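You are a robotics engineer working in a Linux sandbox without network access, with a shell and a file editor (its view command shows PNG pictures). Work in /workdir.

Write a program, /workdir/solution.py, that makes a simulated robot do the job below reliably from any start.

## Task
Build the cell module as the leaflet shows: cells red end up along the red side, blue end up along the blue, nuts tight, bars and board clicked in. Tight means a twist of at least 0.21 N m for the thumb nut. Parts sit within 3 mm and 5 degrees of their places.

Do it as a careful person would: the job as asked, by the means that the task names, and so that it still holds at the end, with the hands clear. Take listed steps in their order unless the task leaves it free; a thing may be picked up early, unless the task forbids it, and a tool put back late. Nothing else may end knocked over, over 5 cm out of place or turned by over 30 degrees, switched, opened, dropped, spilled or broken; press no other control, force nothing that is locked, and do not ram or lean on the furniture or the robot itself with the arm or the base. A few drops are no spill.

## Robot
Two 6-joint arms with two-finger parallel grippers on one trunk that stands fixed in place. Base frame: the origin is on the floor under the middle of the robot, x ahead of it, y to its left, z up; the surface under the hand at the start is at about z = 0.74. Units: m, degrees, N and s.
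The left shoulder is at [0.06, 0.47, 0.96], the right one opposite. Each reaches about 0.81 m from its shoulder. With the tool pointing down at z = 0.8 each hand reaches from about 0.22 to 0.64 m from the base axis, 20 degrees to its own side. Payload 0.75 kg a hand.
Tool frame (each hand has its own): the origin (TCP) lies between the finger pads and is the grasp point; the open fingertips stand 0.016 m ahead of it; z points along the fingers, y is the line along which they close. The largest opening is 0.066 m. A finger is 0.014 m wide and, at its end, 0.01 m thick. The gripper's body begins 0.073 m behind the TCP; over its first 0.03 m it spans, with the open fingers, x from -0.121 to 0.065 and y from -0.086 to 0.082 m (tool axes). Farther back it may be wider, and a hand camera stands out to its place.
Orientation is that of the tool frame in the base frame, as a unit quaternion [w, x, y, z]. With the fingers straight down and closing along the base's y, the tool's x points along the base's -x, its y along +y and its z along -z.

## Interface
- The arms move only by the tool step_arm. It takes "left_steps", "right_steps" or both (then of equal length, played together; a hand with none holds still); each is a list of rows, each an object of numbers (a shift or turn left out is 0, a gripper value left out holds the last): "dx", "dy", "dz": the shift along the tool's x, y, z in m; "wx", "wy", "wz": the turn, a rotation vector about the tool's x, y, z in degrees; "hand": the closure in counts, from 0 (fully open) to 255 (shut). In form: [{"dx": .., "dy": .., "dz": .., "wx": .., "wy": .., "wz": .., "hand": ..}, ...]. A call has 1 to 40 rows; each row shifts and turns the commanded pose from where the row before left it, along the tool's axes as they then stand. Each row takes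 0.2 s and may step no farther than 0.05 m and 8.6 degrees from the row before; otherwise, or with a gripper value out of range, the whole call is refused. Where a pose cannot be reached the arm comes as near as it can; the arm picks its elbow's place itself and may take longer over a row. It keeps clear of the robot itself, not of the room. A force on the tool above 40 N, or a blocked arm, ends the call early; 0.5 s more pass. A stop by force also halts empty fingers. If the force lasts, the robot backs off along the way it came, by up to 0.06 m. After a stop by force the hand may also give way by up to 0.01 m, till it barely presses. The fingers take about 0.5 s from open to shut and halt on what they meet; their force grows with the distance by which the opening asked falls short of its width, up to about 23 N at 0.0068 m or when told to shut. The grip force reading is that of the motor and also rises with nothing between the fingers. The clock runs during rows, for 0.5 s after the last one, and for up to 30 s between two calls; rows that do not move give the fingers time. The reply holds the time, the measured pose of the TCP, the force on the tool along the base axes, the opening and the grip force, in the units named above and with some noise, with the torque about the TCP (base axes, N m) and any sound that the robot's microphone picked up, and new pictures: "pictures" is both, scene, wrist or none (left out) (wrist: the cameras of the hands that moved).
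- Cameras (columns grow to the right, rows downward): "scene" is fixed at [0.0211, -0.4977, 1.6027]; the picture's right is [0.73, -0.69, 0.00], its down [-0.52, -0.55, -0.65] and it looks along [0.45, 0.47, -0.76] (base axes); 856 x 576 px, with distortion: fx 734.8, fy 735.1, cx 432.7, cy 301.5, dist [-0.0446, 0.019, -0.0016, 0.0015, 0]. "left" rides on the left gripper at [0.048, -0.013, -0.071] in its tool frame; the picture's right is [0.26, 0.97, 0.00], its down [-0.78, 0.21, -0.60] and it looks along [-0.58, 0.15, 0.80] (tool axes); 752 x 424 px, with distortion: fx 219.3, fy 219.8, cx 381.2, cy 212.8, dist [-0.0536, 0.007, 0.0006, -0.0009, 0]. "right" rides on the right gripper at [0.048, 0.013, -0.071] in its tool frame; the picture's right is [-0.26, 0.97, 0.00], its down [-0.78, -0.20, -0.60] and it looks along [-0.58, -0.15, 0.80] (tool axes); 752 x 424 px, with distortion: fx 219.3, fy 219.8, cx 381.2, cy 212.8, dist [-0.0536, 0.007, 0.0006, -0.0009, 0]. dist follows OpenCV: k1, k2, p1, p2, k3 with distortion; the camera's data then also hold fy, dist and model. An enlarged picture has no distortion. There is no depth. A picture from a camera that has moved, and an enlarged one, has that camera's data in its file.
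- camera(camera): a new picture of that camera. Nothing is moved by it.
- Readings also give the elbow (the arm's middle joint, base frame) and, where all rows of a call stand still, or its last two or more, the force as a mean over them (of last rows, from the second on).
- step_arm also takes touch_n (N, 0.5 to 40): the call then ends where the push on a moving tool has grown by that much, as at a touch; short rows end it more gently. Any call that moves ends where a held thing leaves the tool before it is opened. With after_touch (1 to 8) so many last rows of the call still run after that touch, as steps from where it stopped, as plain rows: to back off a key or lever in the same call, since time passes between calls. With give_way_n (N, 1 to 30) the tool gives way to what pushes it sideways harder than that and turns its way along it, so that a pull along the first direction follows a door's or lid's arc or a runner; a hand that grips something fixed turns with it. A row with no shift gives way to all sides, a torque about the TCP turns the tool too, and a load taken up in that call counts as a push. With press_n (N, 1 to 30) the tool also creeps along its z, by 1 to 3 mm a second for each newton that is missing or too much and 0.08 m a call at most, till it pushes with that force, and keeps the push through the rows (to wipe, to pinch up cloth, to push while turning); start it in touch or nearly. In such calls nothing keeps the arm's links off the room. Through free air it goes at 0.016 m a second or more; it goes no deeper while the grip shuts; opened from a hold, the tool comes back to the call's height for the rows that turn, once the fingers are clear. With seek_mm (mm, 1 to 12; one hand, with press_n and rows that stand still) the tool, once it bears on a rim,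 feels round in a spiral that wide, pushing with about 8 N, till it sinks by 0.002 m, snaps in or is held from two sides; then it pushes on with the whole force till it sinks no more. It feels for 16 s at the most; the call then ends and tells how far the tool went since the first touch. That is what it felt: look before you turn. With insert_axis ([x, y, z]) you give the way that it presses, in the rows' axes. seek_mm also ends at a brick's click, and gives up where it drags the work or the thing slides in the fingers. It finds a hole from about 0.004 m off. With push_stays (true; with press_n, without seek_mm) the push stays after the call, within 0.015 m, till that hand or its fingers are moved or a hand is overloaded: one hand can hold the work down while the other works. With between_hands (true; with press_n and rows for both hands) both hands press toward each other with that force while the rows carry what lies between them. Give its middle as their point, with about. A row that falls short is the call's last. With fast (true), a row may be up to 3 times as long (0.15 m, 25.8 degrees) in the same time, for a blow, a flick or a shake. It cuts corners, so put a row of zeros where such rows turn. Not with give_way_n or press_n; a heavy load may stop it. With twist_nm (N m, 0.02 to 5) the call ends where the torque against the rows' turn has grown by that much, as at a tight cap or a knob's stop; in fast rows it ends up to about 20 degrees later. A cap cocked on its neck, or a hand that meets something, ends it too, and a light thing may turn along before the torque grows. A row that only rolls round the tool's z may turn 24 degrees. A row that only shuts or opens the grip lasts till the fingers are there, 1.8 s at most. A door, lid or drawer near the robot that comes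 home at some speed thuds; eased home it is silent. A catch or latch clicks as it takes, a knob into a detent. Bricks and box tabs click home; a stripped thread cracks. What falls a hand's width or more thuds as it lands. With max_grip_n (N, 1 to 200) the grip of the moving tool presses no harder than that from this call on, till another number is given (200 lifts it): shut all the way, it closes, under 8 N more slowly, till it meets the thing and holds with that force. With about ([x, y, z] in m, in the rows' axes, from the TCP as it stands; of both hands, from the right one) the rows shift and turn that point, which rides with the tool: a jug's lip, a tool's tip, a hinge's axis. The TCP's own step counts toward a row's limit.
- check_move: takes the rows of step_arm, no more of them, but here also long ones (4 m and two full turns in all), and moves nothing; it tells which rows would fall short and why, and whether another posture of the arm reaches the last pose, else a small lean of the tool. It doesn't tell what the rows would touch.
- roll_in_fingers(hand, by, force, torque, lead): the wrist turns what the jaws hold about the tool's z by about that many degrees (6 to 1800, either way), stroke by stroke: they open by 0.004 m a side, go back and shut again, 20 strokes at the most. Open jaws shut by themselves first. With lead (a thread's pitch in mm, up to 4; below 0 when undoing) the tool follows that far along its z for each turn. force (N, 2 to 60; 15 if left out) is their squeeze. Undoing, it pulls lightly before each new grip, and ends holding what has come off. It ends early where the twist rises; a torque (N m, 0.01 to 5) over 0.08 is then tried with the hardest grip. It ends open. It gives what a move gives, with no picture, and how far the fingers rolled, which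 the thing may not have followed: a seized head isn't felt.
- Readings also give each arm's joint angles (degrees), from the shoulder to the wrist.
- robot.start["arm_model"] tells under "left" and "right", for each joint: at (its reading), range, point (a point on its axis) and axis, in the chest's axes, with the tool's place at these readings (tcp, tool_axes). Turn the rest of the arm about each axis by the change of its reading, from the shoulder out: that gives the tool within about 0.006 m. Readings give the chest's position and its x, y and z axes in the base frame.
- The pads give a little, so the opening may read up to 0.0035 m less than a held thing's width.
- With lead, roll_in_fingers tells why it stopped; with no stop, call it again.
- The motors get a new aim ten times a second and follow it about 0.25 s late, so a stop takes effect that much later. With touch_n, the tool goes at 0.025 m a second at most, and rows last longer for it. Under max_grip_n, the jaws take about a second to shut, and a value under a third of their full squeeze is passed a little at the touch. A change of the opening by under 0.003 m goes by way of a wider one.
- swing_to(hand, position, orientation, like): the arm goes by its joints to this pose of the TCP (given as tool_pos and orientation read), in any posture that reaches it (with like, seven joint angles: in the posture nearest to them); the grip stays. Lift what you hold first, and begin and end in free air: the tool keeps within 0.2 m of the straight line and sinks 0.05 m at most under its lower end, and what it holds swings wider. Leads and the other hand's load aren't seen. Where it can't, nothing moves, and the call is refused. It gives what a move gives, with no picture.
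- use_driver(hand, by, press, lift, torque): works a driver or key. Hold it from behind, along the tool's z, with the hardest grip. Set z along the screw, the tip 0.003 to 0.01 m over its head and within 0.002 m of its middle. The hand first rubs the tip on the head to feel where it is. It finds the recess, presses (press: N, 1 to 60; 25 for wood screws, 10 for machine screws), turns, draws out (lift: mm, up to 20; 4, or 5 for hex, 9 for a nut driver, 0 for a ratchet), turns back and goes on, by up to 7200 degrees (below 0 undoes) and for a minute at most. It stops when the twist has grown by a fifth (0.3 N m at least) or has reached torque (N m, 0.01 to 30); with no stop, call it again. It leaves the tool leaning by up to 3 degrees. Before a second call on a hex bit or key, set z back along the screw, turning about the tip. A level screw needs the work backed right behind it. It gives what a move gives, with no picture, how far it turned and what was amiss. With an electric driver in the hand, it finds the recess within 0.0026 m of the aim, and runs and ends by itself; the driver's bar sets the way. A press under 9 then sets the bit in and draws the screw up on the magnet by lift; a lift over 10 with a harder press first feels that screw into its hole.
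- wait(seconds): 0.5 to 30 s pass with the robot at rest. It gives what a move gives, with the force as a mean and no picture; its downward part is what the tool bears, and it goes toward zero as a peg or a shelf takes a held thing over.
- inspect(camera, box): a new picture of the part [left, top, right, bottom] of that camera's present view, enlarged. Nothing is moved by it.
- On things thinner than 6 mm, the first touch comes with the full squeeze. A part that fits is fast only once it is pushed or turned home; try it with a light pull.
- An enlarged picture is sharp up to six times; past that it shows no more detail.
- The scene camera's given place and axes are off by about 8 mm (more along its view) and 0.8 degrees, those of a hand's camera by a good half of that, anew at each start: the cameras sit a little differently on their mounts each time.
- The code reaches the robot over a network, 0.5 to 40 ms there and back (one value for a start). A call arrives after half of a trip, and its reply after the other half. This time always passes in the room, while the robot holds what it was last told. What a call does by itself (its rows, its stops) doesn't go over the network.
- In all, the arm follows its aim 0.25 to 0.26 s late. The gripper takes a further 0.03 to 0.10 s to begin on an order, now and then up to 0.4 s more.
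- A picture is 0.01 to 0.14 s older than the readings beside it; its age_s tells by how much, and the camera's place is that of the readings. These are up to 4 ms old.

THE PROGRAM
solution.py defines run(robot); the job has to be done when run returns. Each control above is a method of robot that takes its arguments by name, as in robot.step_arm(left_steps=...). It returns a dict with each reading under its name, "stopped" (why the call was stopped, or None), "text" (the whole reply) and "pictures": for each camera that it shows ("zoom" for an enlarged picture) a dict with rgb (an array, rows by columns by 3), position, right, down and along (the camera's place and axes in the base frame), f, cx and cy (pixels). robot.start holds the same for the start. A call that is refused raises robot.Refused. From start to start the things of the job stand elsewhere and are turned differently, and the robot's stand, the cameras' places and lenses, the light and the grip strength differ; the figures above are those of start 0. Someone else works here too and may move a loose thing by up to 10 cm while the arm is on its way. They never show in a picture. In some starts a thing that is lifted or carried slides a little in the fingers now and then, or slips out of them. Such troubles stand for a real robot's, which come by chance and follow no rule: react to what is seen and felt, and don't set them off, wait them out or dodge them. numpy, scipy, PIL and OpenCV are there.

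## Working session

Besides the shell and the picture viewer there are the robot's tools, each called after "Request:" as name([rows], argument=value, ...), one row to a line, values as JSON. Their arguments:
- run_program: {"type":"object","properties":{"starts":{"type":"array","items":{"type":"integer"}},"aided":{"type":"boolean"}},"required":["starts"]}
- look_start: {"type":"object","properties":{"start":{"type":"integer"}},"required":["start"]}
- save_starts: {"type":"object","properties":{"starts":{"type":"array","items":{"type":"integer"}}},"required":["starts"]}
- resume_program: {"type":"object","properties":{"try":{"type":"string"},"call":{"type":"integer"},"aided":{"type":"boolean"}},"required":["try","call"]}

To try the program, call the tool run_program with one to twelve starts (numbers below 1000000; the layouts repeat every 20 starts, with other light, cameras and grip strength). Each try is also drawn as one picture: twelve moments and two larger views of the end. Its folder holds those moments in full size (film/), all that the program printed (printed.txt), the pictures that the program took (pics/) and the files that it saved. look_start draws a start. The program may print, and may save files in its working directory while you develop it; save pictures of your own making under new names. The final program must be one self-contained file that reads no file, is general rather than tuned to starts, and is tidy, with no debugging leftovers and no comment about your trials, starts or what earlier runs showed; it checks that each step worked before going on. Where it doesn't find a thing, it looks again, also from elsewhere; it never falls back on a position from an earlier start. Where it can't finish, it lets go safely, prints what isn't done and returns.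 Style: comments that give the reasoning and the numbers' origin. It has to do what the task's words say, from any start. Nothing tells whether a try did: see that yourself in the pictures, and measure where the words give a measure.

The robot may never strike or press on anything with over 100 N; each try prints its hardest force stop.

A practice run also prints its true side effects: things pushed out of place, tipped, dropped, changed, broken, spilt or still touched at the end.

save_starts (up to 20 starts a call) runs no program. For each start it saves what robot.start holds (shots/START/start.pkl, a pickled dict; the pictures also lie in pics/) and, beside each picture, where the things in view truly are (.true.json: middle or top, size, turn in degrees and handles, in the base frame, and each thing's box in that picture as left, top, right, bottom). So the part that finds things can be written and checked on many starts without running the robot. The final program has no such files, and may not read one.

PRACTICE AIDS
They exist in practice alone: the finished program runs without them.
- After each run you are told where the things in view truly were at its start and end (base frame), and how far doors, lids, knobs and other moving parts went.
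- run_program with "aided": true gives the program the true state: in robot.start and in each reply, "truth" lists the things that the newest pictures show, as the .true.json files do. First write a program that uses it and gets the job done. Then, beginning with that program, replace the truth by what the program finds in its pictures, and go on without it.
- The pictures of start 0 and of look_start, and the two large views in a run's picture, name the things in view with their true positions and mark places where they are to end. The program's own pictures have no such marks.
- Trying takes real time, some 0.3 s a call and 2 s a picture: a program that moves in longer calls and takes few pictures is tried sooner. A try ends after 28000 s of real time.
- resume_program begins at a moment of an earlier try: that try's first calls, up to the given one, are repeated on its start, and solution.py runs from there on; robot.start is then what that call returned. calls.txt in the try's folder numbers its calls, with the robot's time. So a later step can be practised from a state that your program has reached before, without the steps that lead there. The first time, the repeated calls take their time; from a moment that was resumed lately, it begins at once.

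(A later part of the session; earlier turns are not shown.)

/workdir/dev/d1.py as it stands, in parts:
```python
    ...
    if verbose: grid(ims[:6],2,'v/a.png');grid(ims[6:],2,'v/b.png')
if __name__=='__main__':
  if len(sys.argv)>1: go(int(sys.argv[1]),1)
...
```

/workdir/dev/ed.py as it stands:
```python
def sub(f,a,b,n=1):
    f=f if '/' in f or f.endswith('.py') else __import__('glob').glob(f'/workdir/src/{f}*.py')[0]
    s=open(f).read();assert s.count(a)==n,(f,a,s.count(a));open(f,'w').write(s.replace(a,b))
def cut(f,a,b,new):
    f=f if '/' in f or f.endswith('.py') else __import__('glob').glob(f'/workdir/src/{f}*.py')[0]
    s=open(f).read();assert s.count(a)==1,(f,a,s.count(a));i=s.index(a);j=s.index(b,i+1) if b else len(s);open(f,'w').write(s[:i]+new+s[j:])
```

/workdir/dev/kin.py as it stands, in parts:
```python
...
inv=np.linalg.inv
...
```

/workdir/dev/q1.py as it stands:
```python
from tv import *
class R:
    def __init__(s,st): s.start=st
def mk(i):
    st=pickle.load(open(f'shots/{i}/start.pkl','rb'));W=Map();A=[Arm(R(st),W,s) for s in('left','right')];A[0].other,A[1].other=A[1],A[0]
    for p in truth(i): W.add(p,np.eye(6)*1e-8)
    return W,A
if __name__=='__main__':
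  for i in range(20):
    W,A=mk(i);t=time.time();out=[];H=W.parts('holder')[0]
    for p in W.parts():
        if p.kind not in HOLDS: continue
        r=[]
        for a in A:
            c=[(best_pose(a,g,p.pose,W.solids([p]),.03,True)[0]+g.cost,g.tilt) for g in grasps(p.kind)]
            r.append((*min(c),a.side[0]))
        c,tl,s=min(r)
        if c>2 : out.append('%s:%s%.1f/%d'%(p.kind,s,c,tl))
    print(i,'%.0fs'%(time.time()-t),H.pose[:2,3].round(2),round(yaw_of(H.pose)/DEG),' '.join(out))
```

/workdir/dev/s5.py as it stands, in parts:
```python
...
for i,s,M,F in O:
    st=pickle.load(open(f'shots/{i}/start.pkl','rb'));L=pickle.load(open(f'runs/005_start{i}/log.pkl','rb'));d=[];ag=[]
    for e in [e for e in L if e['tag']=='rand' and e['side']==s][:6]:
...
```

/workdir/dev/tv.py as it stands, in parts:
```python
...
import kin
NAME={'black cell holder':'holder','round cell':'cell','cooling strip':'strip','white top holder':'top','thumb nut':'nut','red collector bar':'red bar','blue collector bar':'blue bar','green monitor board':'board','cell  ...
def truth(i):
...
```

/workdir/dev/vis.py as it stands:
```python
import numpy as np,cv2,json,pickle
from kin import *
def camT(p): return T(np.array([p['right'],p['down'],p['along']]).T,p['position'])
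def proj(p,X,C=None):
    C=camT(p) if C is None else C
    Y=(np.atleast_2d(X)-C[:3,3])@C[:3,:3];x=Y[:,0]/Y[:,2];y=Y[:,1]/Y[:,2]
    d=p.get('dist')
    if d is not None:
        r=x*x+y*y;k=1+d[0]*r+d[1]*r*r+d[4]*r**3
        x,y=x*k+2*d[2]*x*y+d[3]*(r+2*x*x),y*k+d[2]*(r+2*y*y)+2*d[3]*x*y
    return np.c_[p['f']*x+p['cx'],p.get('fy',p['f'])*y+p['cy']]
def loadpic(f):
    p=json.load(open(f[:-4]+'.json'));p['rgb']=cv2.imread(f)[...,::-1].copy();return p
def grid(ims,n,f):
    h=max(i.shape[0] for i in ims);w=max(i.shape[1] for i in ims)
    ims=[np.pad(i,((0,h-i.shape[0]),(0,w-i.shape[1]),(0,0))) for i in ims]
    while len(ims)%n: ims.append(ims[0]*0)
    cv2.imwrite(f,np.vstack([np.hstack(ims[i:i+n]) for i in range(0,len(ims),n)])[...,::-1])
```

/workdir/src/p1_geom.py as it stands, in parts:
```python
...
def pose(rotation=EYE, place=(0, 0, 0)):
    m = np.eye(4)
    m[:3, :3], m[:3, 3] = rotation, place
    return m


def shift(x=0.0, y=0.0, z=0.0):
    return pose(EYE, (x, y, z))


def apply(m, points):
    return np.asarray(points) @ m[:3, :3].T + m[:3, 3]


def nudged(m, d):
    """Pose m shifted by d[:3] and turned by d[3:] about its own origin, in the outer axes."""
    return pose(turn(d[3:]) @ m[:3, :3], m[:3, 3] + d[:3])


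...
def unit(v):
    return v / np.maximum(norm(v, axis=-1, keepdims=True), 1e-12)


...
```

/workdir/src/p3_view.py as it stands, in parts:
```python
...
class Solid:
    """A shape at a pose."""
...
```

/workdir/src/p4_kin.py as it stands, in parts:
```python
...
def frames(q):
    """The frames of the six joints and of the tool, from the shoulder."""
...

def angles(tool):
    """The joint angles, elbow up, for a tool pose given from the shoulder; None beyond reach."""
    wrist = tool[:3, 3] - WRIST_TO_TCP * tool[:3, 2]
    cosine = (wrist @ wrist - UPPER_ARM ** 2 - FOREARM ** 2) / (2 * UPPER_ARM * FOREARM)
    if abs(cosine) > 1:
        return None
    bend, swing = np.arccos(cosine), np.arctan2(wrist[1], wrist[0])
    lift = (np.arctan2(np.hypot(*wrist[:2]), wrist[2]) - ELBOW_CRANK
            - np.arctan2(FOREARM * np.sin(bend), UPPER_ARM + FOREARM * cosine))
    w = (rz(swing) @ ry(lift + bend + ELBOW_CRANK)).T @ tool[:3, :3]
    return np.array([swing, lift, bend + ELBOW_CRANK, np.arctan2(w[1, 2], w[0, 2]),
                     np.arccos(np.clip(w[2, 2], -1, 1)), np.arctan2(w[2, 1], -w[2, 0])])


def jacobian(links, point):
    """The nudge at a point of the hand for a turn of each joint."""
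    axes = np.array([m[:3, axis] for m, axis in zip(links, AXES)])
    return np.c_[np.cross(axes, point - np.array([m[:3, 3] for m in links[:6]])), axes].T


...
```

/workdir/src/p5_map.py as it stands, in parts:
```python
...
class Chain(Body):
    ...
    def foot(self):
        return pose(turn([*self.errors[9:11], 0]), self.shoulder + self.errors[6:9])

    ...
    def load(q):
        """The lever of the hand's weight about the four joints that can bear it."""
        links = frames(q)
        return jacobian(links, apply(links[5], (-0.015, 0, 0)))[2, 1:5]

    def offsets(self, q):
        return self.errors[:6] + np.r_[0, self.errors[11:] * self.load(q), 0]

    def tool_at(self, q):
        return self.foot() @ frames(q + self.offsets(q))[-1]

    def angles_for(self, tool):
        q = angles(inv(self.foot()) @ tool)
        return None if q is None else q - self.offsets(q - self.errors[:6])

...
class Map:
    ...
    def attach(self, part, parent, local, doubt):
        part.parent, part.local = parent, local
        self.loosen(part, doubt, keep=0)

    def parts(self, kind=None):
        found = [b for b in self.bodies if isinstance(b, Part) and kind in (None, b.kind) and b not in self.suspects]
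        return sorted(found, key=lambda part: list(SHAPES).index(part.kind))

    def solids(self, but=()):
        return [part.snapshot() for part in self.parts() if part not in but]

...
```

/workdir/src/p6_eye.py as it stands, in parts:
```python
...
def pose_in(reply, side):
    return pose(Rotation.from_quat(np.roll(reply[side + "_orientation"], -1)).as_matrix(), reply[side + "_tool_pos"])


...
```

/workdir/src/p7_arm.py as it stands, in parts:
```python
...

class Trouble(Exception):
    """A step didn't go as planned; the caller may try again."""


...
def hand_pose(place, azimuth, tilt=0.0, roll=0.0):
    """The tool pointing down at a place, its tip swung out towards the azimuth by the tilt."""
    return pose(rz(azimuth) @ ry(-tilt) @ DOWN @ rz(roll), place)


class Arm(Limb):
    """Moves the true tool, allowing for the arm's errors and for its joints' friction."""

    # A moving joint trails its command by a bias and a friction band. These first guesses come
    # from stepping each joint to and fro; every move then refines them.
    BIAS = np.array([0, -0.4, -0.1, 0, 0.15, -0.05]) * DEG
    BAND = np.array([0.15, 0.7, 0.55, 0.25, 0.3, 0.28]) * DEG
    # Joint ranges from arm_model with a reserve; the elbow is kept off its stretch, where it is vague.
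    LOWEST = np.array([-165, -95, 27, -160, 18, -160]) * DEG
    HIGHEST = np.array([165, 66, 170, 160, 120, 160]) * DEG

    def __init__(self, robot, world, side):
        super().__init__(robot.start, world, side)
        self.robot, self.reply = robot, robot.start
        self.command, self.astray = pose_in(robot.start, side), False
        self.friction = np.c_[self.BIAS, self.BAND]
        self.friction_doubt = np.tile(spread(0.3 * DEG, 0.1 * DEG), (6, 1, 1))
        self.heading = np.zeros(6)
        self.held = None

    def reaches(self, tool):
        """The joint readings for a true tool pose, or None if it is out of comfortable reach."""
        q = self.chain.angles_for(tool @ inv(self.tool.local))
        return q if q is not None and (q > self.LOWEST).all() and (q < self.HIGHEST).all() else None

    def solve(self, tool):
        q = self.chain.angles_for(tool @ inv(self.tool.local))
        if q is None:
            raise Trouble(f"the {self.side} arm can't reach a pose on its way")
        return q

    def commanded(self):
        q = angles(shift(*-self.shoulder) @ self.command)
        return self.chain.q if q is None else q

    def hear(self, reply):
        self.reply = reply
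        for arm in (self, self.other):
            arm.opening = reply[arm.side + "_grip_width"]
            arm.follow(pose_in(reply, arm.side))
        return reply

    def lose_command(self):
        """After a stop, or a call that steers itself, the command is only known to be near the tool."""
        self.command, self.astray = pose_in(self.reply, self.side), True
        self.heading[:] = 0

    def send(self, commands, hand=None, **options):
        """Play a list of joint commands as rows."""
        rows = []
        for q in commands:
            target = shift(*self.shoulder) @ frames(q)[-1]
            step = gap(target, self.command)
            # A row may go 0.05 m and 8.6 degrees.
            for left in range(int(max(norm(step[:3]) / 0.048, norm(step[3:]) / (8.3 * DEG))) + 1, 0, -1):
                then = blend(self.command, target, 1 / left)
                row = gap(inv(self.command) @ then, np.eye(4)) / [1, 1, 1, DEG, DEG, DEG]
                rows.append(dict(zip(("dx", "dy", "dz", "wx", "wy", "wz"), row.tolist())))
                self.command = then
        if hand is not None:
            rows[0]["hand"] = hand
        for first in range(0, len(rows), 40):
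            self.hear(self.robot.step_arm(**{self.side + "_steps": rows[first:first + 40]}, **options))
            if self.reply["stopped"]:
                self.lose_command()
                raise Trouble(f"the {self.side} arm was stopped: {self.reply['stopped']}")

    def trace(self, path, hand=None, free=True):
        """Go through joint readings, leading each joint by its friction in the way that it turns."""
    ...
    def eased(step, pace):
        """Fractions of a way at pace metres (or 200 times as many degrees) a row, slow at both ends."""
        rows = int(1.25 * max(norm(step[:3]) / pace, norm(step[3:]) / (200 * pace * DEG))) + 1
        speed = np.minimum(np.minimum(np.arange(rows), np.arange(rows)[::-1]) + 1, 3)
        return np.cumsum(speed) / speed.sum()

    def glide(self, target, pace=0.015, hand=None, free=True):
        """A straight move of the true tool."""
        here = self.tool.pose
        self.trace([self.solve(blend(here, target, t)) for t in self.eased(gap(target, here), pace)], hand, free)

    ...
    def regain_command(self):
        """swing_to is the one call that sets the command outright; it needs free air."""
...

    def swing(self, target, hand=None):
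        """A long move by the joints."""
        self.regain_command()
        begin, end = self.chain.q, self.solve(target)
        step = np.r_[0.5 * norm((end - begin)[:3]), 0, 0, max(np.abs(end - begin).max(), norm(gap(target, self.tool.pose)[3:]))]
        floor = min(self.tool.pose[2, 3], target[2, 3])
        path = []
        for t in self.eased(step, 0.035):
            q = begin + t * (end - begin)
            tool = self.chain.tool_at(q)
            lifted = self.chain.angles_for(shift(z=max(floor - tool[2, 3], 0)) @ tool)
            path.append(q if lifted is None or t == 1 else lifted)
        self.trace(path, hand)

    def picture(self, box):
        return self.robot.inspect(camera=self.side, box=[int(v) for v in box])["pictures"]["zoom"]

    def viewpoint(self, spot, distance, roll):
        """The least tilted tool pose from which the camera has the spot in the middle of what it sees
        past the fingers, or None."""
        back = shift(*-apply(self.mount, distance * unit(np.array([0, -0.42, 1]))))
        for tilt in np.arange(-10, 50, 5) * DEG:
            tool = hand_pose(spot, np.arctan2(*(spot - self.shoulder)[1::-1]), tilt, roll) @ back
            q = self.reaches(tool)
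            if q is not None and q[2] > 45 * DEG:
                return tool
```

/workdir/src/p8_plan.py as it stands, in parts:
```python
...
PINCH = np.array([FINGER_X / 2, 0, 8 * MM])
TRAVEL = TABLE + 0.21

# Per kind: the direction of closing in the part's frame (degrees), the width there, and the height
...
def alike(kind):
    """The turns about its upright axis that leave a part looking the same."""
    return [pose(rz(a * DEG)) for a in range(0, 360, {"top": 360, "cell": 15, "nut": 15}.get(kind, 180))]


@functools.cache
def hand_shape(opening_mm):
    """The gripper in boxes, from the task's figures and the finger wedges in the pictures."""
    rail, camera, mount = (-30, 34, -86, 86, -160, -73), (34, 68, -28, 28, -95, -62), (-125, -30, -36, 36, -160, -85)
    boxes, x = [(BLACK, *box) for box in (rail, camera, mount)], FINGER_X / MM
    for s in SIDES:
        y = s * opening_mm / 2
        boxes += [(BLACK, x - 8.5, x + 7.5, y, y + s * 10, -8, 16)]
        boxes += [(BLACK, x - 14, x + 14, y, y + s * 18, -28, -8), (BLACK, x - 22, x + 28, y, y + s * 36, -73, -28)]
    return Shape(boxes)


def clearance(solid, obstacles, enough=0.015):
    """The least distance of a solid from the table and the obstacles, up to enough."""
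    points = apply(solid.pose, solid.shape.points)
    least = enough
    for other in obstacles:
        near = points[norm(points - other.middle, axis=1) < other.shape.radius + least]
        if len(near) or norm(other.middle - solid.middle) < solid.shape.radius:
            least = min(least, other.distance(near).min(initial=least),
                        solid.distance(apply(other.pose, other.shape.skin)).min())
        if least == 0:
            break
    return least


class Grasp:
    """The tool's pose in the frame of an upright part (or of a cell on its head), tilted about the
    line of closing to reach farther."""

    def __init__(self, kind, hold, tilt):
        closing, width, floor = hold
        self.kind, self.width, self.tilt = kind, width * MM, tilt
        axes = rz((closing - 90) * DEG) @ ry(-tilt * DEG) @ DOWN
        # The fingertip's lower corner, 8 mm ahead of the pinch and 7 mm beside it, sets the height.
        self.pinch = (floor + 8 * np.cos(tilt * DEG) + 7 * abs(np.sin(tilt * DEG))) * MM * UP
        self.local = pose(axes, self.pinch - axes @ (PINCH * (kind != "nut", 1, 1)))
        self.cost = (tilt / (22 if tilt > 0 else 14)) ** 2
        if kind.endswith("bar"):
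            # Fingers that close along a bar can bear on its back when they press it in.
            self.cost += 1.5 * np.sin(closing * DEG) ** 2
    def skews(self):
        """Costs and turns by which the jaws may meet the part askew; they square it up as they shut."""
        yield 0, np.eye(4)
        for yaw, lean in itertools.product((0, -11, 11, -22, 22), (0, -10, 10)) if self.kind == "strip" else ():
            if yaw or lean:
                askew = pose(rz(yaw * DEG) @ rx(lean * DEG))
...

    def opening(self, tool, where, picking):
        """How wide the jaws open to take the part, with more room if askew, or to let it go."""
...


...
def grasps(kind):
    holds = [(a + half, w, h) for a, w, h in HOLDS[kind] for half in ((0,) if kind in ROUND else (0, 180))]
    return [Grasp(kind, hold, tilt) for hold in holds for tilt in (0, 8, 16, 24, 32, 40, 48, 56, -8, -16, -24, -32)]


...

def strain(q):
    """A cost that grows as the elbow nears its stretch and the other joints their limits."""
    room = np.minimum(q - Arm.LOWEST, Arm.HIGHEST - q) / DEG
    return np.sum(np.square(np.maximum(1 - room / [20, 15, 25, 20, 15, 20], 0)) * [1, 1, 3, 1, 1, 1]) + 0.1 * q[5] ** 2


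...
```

```bash
cd /workdir && cat > dev/q2.py <<'E'
from q1 import *
for i,k,pos in((14,'board',(.639,-.082)),(2,'cell',(.694,-.072))):
    W,A=mk(i);p=min(W.parts(k),key=lambda p:norm(p.pose[:2,3]-pos));a=A[1]
    for g in grasps(k):
        if g.tilt>=40:
            for same in alike(k):
                T=p.pose@same@g.local;q=a.chain.angles_for(shift(z=.03)@T)
                if q is not None and q[2]>24*DEG:
                    h=hand_shape(round(g.opening(T,p.pose,1)/MM));print(k,g.tilt,g.width,(q/DEG).round(),[(o.kind,round(clearance(Solid(h,T),[o])*1e3,1)) for o in W.parts() if o is not p and clearance(Solid(h,T),[o])<.01])
E
OMP_NUM_THREADS=1 python dev/q2.py | sed 's/np.float64//g'
```

```text
board 48 0.0074 [ 23.  72.  29.  46.  58. -74.] [('stand', (7.6))]
board 56 0.0074 [ 22.  69.  38.  60.  54. -87.] [('stand', (7.6))]
board 48 0.0074 [ 23.  72.  29.  46.  58. -74.] [('stand', (7.6))]
board 56 0.0074 [ 22.  69.  38.  60.  54. -87.] [('stand', (7.6))]
board 48 0.04 [ 44.  71.  30. -47.  57.  74.] [('stand', (7.5))]
board 56 0.04 [ 46.  69.  38. -60.  53.  87.] [('strip', (9.1)), ('stand', (7.2)), ('nut', (0.1))]
board 48 0.04 [ 44.  71.  30. -47.  57.  74.] [('stand', (7.5))]
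board 56 0.04 [ 46.  69.  38. -60.  53.  87.] [('strip', (9.1)), ('stand', (7.2)), ('nut', (0.1))]
cell 48 0.0207 [ 34.  68.  31. -12.  34.  16.] []
cell 48 0.0207 [ 30.  69.  31.  13.  34. -18.] []
cell 56 0.0207 [ 38.  69.  34. -46.  33.  58.] []
cell 56 0.0207 [ 34.  64.  45. -27.  17.  31.] []
cell 56 0.0207 [ 30.  64.  45.  29.  18. -33.] []
cell 56 0.0207 [ 26.  70.  33.  46.  34. -58.] []
```

```bash
cd /workdir && python - <<'E'
import pickle
st=pickle.load(open('shots/0/start.pkl','rb'));print(st['arm_model']['left']['range'])
E
PYTHONPATH=dev python - <<'E'
from ed import *
cut('p4','def angles(tool)','def jacobian','''def angles(tool):
    """The joint angles, elbow up, for tool poses given from the shoulder; nan beyond reach."""
    x, y, z = np.moveaxis(tool[..., :3, 3] - WRIST_TO_TCP * tool[..., :3, 2], -1, 0)
    cosine = (x * x + y * y + z * z - UPPER_ARM ** 2 - FOREARM ** 2) / (2 * UPPER_ARM * FOREARM)
    bend, swing = np.arccos(np.where(np.abs(cosine) <= 1, cosine, np.nan)), np.arctan2(y, x)
    lift = np.arctan2(np.hypot(x, y), z) - np.arctan2(FOREARM * np.sin(bend), UPPER_ARM + FOREARM * cosine)
    sin, cos = np.sin(lift + bend), np.cos(lift + bend)
    forearm = np.stack([cos * np.cos(swing), cos * np.sin(swing), -sin, -np.sin(swing), np.cos(swing), 0 * sin,
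                        sin * np.cos(swing), sin * np.sin(swing), cos], -1)
    w = forearm.reshape(forearm.shape[:-1] + (3, 3)) @ tool[..., :3, :3]
    return np.stack([swing, lift - ELBOW_CRANK, bend + ELBOW_CRANK, np.arctan2(w[..., 1, 2], w[..., 0, 2]),
                     np.arccos(np.clip(w[..., 2, 2], -1, 1)), np.arctan2(w[..., 2, 1], -w[..., 2, 0])], -1)


''')
sub('p5','return None if q is None else q - self.offsets(q - self.errors[:6])','return None if np.isnan(q).any() else q - self.offsets(q - self.errors[:6])')
sub('p7','return self.chain.q if q is None else q','return self.chain.q if np.isnan(q).any() else q')
sub('p7','HIGHEST = np.array([165, 66,','HIGHEST = np.array([165, 70.5,')
sub('p7','pose_in(robot.start, side), False','pose_in(robot.start, side), True')
cut('p7','    def reaches','    def solve','''    def strain(self, tools):
        """For true tool poses, a cost that grows as the elbow nears its stretch and the other joints
        their limits; inf beyond them."""
        q = angles(inv(self.chain.foot()) @ tools) - self.chain.errors[:6]
        room = np.minimum(q - self.LOWEST, self.HIGHEST - q) / DEG
        cost = np.square(np.maximum(1 - room / [20, 12, 25, 40, 20, 20], 0)) @ [1, 1, 3, 2, 2, 1]
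        return np.where((room > 0).all(-1), cost + 0.1 * q[..., 5] ** 2, np.inf)

''')
sub('p7','''            q = self.reaches(tool)
            if q is not None and q[2] > 45 * DEG:
                return tool''','''            if self.strain(tool) < 1.2:
                return tool''')
cut('p7','    def swing(','    def picture','''    def swing(self, target, hand=None):
        """A long move by the joints, which neither dips below its ends nor bulges towards the leaflet."""
        self.regain_command()
        begin, end = self.chain.q, self.solve(target)
        swept = max(np.abs(end - begin).max(), norm(gap(target, self.tool.pose)[3:]))
        floor, front = min(self.tool.pose[2, 3], target[2, 3]), max(self.tool.pose[0, 3], target[0, 3], 0.62)
        path = []
        for t in self.eased(np.r_[0.5 * norm((end - begin)[:3]), 0, 0, swept], 0.035):
            q = begin + t * (end - begin)
            tool = self.chain.tool_at(q)
            kept = self.chain.angles_for(shift(min(front - tool[0, 3], 0), 0, max(floor - tool[2, 3], 0)) @ tool)
            path.append(q if kept is None or t > 0.999 else kept)
        self.trace(path, hand)

    def lifted(self, tool, rise):
        """The pose so much higher, its tip swung outwards as far as reaching it takes."""
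        tool = shift(z=rise) @ tool
        sideways = unit(np.cross(tool[:3, 3] - self.shoulder, UP))
        for swung in np.arange(0, 40, 2) * DEG:
            for back in (0, 0.02, 0.04) if swung > 30 * DEG else (0,):
                there = nudged(tool, np.r_[back * np.cross(sideways, UP), swung * sideways])
                if self.strain(there) < np.inf:
                    return there
        return tool

    def rise(self):
        if self.tool.pose[2, 3] < TRAVEL - 0.02:
            if self.astray:
                self.glide(self.lifted(self.tool.pose, 0.035), pace=0.008, free=False)
                self.regain_command()
            self.descend(self.tool.pose, TRAVEL - self.tool.pose[2, 3], 0, pace=0.02)

    def descend(self, base, to, start, pace=0.012, hand=None):
        """Go straight down or up over a pose, between two heights above it."""
        shares = self.eased(np.r_[to - start, np.zeros(5)], pace)
        offset = gap(self.tool.pose, self.lifted(base, start))
        self.trace([self.solve(nudged(self.lifted(base, start + t * (to - start)), offset * max(1 - 2 * t, 0)))
                    for t in shares], hand)

    def travel(self, base, to, hand=None):
        """Over everything on the table to a height above a pose."""
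        self.other.park()
        self.rise()
        top = max(TRAVEL - base[2, 3], to)
        self.parked = False
        self.swing(self.lifted(base, top), hand)
        if top > to:
            self.descend(base, to, top, pace=0.02)

    def park(self):
        if not self.parked:
            self.rise()
            side = np.sign(self.shoulder[1])
            self.swing(hand_pose((0.27, 0.42 * side, TABLE + 0.28), -0.2 * side))
            self.parked = True

    def call(self, rows, **options):
        """Rows that the robot steers by itself."""
        self.hear(self.robot.step_arm(**{self.side + "_steps": rows}, **options))
        self.lose_command()
        return self.reply

    def grip(self, width):
        self.hear(self.robot.step_arm(**{self.side + "_steps": [{"hand": counts(width)}]}))

    def press(self, force, seek=None, rows=8):
        """Push straight down, feeling round for the hole if seek is given."""
        lower = shift(*self.shoulder) @ frames(self.solve(shift(z=-0.01) @ self.tool.pose))[-1]
        axis = unit(lower[:3, 3] - pose_in(self.reply, self.side)[:3, 3]) @ self.command[:3, :3]
        options = {"seek_mm": seek} if seek else {}
        return self.call([{"dz": 0}] * rows, press_n=force, insert_axis=axis.tolist(), **options)

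''')
sub('p7','''        self.held = None
''','''        self.held, self.grasp, self.inverted, self.parked = None, None, False, False
''')
sub('p7','''rows[0]["hand"] = hand''','''rows[0]["hand"] = counts(hand)''')
sub('p7','''class Arm(Limb):''','''def counts(width):
    return int(np.clip(round(255 * (1 - width / WIDEST)), 0, 255))


class Arm(Limb):''')
sub('p7','''class Trouble(''','''# The TCP's height for long moves: a cell in the fingers then clears the finished module by 0.02 m.
TRAVEL = TABLE + 0.21


class Trouble(''')
sub('p8','TRAVEL = TABLE + 0.21\n','')
sub('p8','(0, 8, 16, 24, 32, 40, 48, 56, -8, -16, -24, -32)','(0, 8, 16, 24, 32, 40, 46, 52, 58, -8, -16, -24, -32)')
cut('p8','def strain(q)',None,'''@functools.cache
def approaches(kind, picking):
    """For each grasp of a kind, the tool's poses in the part's frame, with what each costs."""
    ways = [[(cost, same @ skew @ grasp.local) for same in alike(kind) for cost, skew in grasp.skews()
             if picking or not cost] for grasp in grasps(kind)]
    return np.array([[cost for cost, _ in row] for row in ways]), np.array([[m for _, m in row] for row in ways])


class Station:
    """A pose at which a part is taken or left, and how well each arm and grasp can do that there."""

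    def __init__(self, kind, where, obstacles, rise, picking):
        self.kind, self.where, self.obstacles, self.rise, self.picking = kind, where, obstacles, rise, picking
        self.extra, local = approaches(kind, picking)
        self.tools = where @ local
        self.strains, self.found = {}, {}

    def costs(self, arm):
        """The cost of each grasp and way, as far as the arm's joints go."""
        if arm not in self.strains:
            self.strains[arm] = self.extra + np.maximum(arm.strain(self.tools),
                                                        arm.strain(shift(z=self.rise) @ self.tools))
        return self.strains[arm]

    def bounds(self, arm):
        return self.costs(arm).min(1)

    def best(self, arm, grasp):
        """Cost and tool pose of the best way with this grasp, with the room round the hand counted in."""
        if (arm, grasp) not in self.found:
            g, best = grasps(self.kind).index(grasp), (np.inf, None)
            for k in np.argsort(self.costs(arm)[g]):
                cost, tool = self.costs(arm)[g, k], self.tools[g, k]
                if cost >= best[0]:
                    break
                hand = Solid(hand_shape(round(grasp.opening(tool, self.where, self.picking) / MM)), tool)
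                room = min(clearance(hand, self.obstacles), apply(tool, hand.shape.points)[:, 2].min() - TABLE + 8 * MM)
                cost += 2 * (1 - room / 0.015) ** 2 + 8 * max(1 - room / (3 * MM), 0)
                if room > 0.5 * MM and cost < best[0]:
                    best = (cost, tool)
            self.found[arm, grasp] = best
        return self.found[arm, grasp]


def choices(arms, stations):
    """Each arm and grasp with the least that it can cost to serve all these stations, cheapest first."""
    kinds = grasps(stations[0].kind)
    listed = [(grasp.cost + bound, arm, grasp) for arm in arms
              for grasp, bound in zip(kinds, sum(station.bounds(arm) for station in stations)) if bound < np.inf]
    return sorted(listed, key=lambda choice: choice[0])


def least(arms, stations):
    costs = np.array([grasp.cost for grasp in grasps(stations[0].kind)])
    return min((costs + sum(station.bounds(arm) for station in stations)).min() for arm in arms)


def choose(arms, stations):
    """Cost, arm and grasp of the best way to serve all these stations with one grasp."""
    best = (np.inf, None, None)
    for bound, arm, grasp in choices(arms, stations):
        if bound >= best[0]:
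            break
        cost = grasp.cost + sum(station.best(arm, grasp)[0] for station in stations)
        if cost < best[0]:
            best = (cost, arm, grasp)
    return best
''')
E
cat > dev/q1.py <<'E'
from tv import *
class R:
    def __init__(s,st): s.start=st
def mk(i):
    st=pickle.load(open(f'shots/{i}/start.pkl','rb'));W=Map();A=[Arm(R(st),W,s) for s in('left','right')];A[0].other,A[1].other=A[1],A[0]
    for p in truth(i): W.add(p,np.eye(6)*1e-8)
    return W,A
if __name__=='__main__':
  for i in range(20):
    W,A=mk(i);t=time.time();out=[];H=W.parts('holder')[0]
    def put(k,x,y,z,rise,flip=False):
        S=Station(k,H.pose@shift(x*MM,y*MM,z*MM),W.solids(),rise*MM,False);c,a,g=choose(A,[S])
        if k!='cell':
            p=W.parts(k)[0];P=Station(k,p.pose,W.solids([p]),.035,True);d=choose(A,[P,S]);e=choose(A,[P])
            out.append('%s:%.1f'%(k,d[0]-c)+('(%.1f/%s)'%(e[0],e[2] and e[2].tilt) if d[0]-c>4 else ''))
        if c>5 or g.tilt: out.append('[%s@%.1f/%s]'%(k,c,g and g.tilt))
        p=[p for p in W.parts(k) if p.parent is None][0];W.attach(p,H,shift(x*MM,y*MM,z*MM),np.eye(6)*1e-8)
    put('strip',0,0,5.7,20)
    for s in SIDES:
        for x in SOCKETS_X: put('cell',x,24*s,5.7,45)
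    put('top',0,0,67.3,26);put('nut',70,0,80.2,20);put('nut',-70,0,80.2,20);put('red bar',0,-27.5,80.2,15);put('blue bar',0,27.5,80.2,15);put('board',0,0,89,15)
    print(i,'%.0fs'%(time.time()-t),' '.join(out))
E
OMP_NUM_THREADS=1 python dev/q1.py
```

```text
[[-175.0, 175.0], [-104.0, 70.0], [0.0, 0.0], [2.0, 178.0], [-175.0, 175.0], [-105.0, 126.0], [-175.0, 175.0]]
0 16s strip:2.2 [cell@1.4/8] [cell@5.0/-8] [cell@5.1/0] [cell@5.2/0] [cell@1.1/8] [cell@5.0/-8] [cell@5.0/-8] [cell@5.1/0] top:0.3 nut:0.4 nut:0.9 red bar:0.0 blue bar:0.0 board:0.3
1 17s strip:1.5 [cell@1.1/8] [cell@5.0/-8] [cell@5.0/-8] [cell@5.0/-8] [cell@1.4/8] [cell@5.0/-8] [cell@5.0/-8] [cell@5.1/0] top:0.9 nut:0.4 nut:0.8 red bar:0.3 blue bar:0.9 board:1.5
2 12s strip:inf(4.2/24) [cell@1.0/8] [cell@5.0/-8] [cell@5.0/-8] [cell@5.0/-8] [cell@5.1/0] [cell@5.1/0] [cell@5.1/-8] top:0.1 nut:4.5(4.0/40) nut:0.3 [nut@1.0/8] red bar:0.3 blue bar:0.0 board:0.6
3 16s strip:inf(1.3/24) [cell@1.2/8] [cell@5.0/-8] [cell@5.0/-8] [cell@5.0/-8] [cell@1.2/8] [cell@5.0/-8] [cell@5.0/-8] [cell@5.0/-8] top:0.3 nut:0.1 nut:0.2 red bar:0.0 blue bar:0.1 board:1.1
4 16s strip:4.2(0.2/0) [cell@0.9/8] [cell@5.1/-8] [cell@5.1/0] [cell@5.4/-8] [cell@1.0/8] [cell@5.0/-8] [cell@5.0/-8] [cell@5.1/0] top:1.8 nut:1.7 [nut@0.9/8] nut:1.0 red bar:0.6 blue bar:3.4 board:4.9(4.5/40)
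5 18s strip:inf(2.8/32) [cell@1.0/8] [cell@5.0/-8] [cell@5.0/-8] [cell@5.0/-8] [cell@1.0/16] [cell@5.0/-8] [cell@5.0/-8] [cell@5.1/0] top:0.4 nut:0.0 nut:0.7 red bar:0.2 blue bar:1.4 board:0.7
6 14s strip:0.2 [cell@1.0/8] [cell@5.0/-8] [cell@5.0/-8] [cell@5.1/-8] [cell@1.6/-8] [cell@5.0/-8] [cell@5.1/-8] [cell@5.1/-8] top:0.2 nut:0.1 nut:0.3 red bar:0.0 blue bar:0.0 board:1.8
7 14s strip:2.9 [cell@1.4/-8] [cell@5.1/-8] [cell@5.1/-8] [cell@5.2/-8] [cell@0.9/8] [cell@5.1/-8] [cell@5.1/-8] [cell@5.1/-8] top:0.2 nut:0.0 nut:0.5 red bar:0.1 blue bar:0.0 board:0.3
8 13s strip:5.3(0.2/0) [cell@0.9/8] [cell@5.0/-8] [cell@5.0/-8] [cell@5.0/-8] [cell@1.0/16] [cell@5.1/-8] [cell@5.1/0] [cell@5.4/0] top:0.3 nut:0.0 [nut@0.9/8] nut:0.9 red bar:0.3 blue bar:0.3 board:2.1
9 20s strip:6.2(3.3/32) [cell@1.2/8] [cell@5.0/-8] [cell@5.0/-8] [cell@5.0/-8] [cell@1.0/16] [cell@5.0/-8] [cell@5.0/-8] [cell@5.0/-8] top:0.6 nut:0.5 nut:0.7 red bar:0.0 blue bar:0.0 [blue bar@0.7/8] board:1.4
10 16s strip:2.9 [cell@1.0/8] [cell@5.0/-8] [cell@5.0/-8] [cell@5.0/-8] [cell@1.2/16] [cell@5.0/-8] [cell@5.0/-8] [cell@5.1/0] top:0.5 nut:0.5 nut:0.8 red bar:0.0 blue bar:0.6 board:0.5
11 14s strip:inf(5.8/32) [cell@0.9/8] [cell@5.1/-8] [cell@5.1/-8] [cell@5.1/-8] [cell@1.1/16] [cell@5.1/-8] [cell@5.2/-8] [cell@5.2/0] top:0.1 nut:0.0 nut:0.6 red bar:0.0 blue bar:0.0 board:1.9
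12 14s strip:inf(2.9/32) [cell@1.0/16] [cell@5.0/-8] [cell@5.0/-8] [cell@5.0/-8] [cell@1.3/8] [cell@5.0/-8] [cell@5.0/-8] [cell@5.0/-8] top:0.2 nut:0.0 nut:0.3 red bar:0.0 blue bar:0.2 board:0.6
13 15s strip:13.4(4.0/40) [cell@0.9/8] [cell@5.1/-8] [cell@5.1/-8] [cell@5.1/-8] [cell@5.1/-8] [cell@5.1/-8] [cell@5.2/-8] top:1.6 nut:0.0 nut:0.5 red bar:3.3 blue bar:3.8 board:5.3(4.9/40)
14 13s strip:5.9(2.2/24) [cell@0.9/8] [cell@5.1/-8] [cell@5.1/-8] [cell@5.1/-8] [cell@1.4/16] [cell@5.1/-8] [cell@5.1/-8] [cell@5.2/0] top:0.2 nut:0.8 nut:0.7 red bar:0.0 blue bar:0.0 board:inf(inf/None)
15 18s strip:4.4(1.5/24) [cell@0.9/8] [cell@5.0/-8] [cell@5.0/-8] [cell@5.0/-8] [cell@1.2/8] [cell@5.0/-8] [cell@5.0/-8] [cell@5.0/-8] top:0.1 nut:0.3 nut:0.4 red bar:0.3 blue bar:0.2 board:1.8
16 17s strip:4.8(1.8/24) [cell@1.0/8] [cell@5.0/-8] [cell@5.0/-8] [cell@5.0/-8] [cell@1.4/8] [cell@5.0/-8] [cell@5.0/-8] [cell@5.0/-8] top:0.0 nut:0.0 nut:0.5 red bar:0.3 blue bar:0.1 board:3.1
17 13s strip:5.7(0.5/16) [cell@0.9/8] [cell@5.0/-8] [cell@5.0/-8] [cell@5.0/-8] [cell@1.1/16] [cell@5.0/-8] [cell@5.0/-8] [cell@5.2/0] top:0.2 nut:0.1 nut:0.7 red bar:0.1 blue bar:0.0 board:0.4
18 13s strip:14.4(6.2/40) [cell@1.5/8] [cell@5.0/-8] [cell@5.0/-8] [cell@5.0/-8] [cell@1.0/8] [cell@5.0/-8] [cell@5.0/-8] [cell@5.0/-8] top:0.2 nut:0.0 nut:0.3 red bar:0.1 blue bar:0.2 board:0.5
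19 14s strip:2.8 [cell@1.4/-8] [cell@5.0/-8] [cell@5.0/-8] [cell@5.1/0] [cell@1.0/8] [cell@5.0/-8] [cell@5.0/-8] [cell@5.0/-8] top:0.4 nut:0.2 [nut@0.7/8] nut:0.8 red bar:0.0 blue bar:0.4 board:4.6(4.0/32)
```

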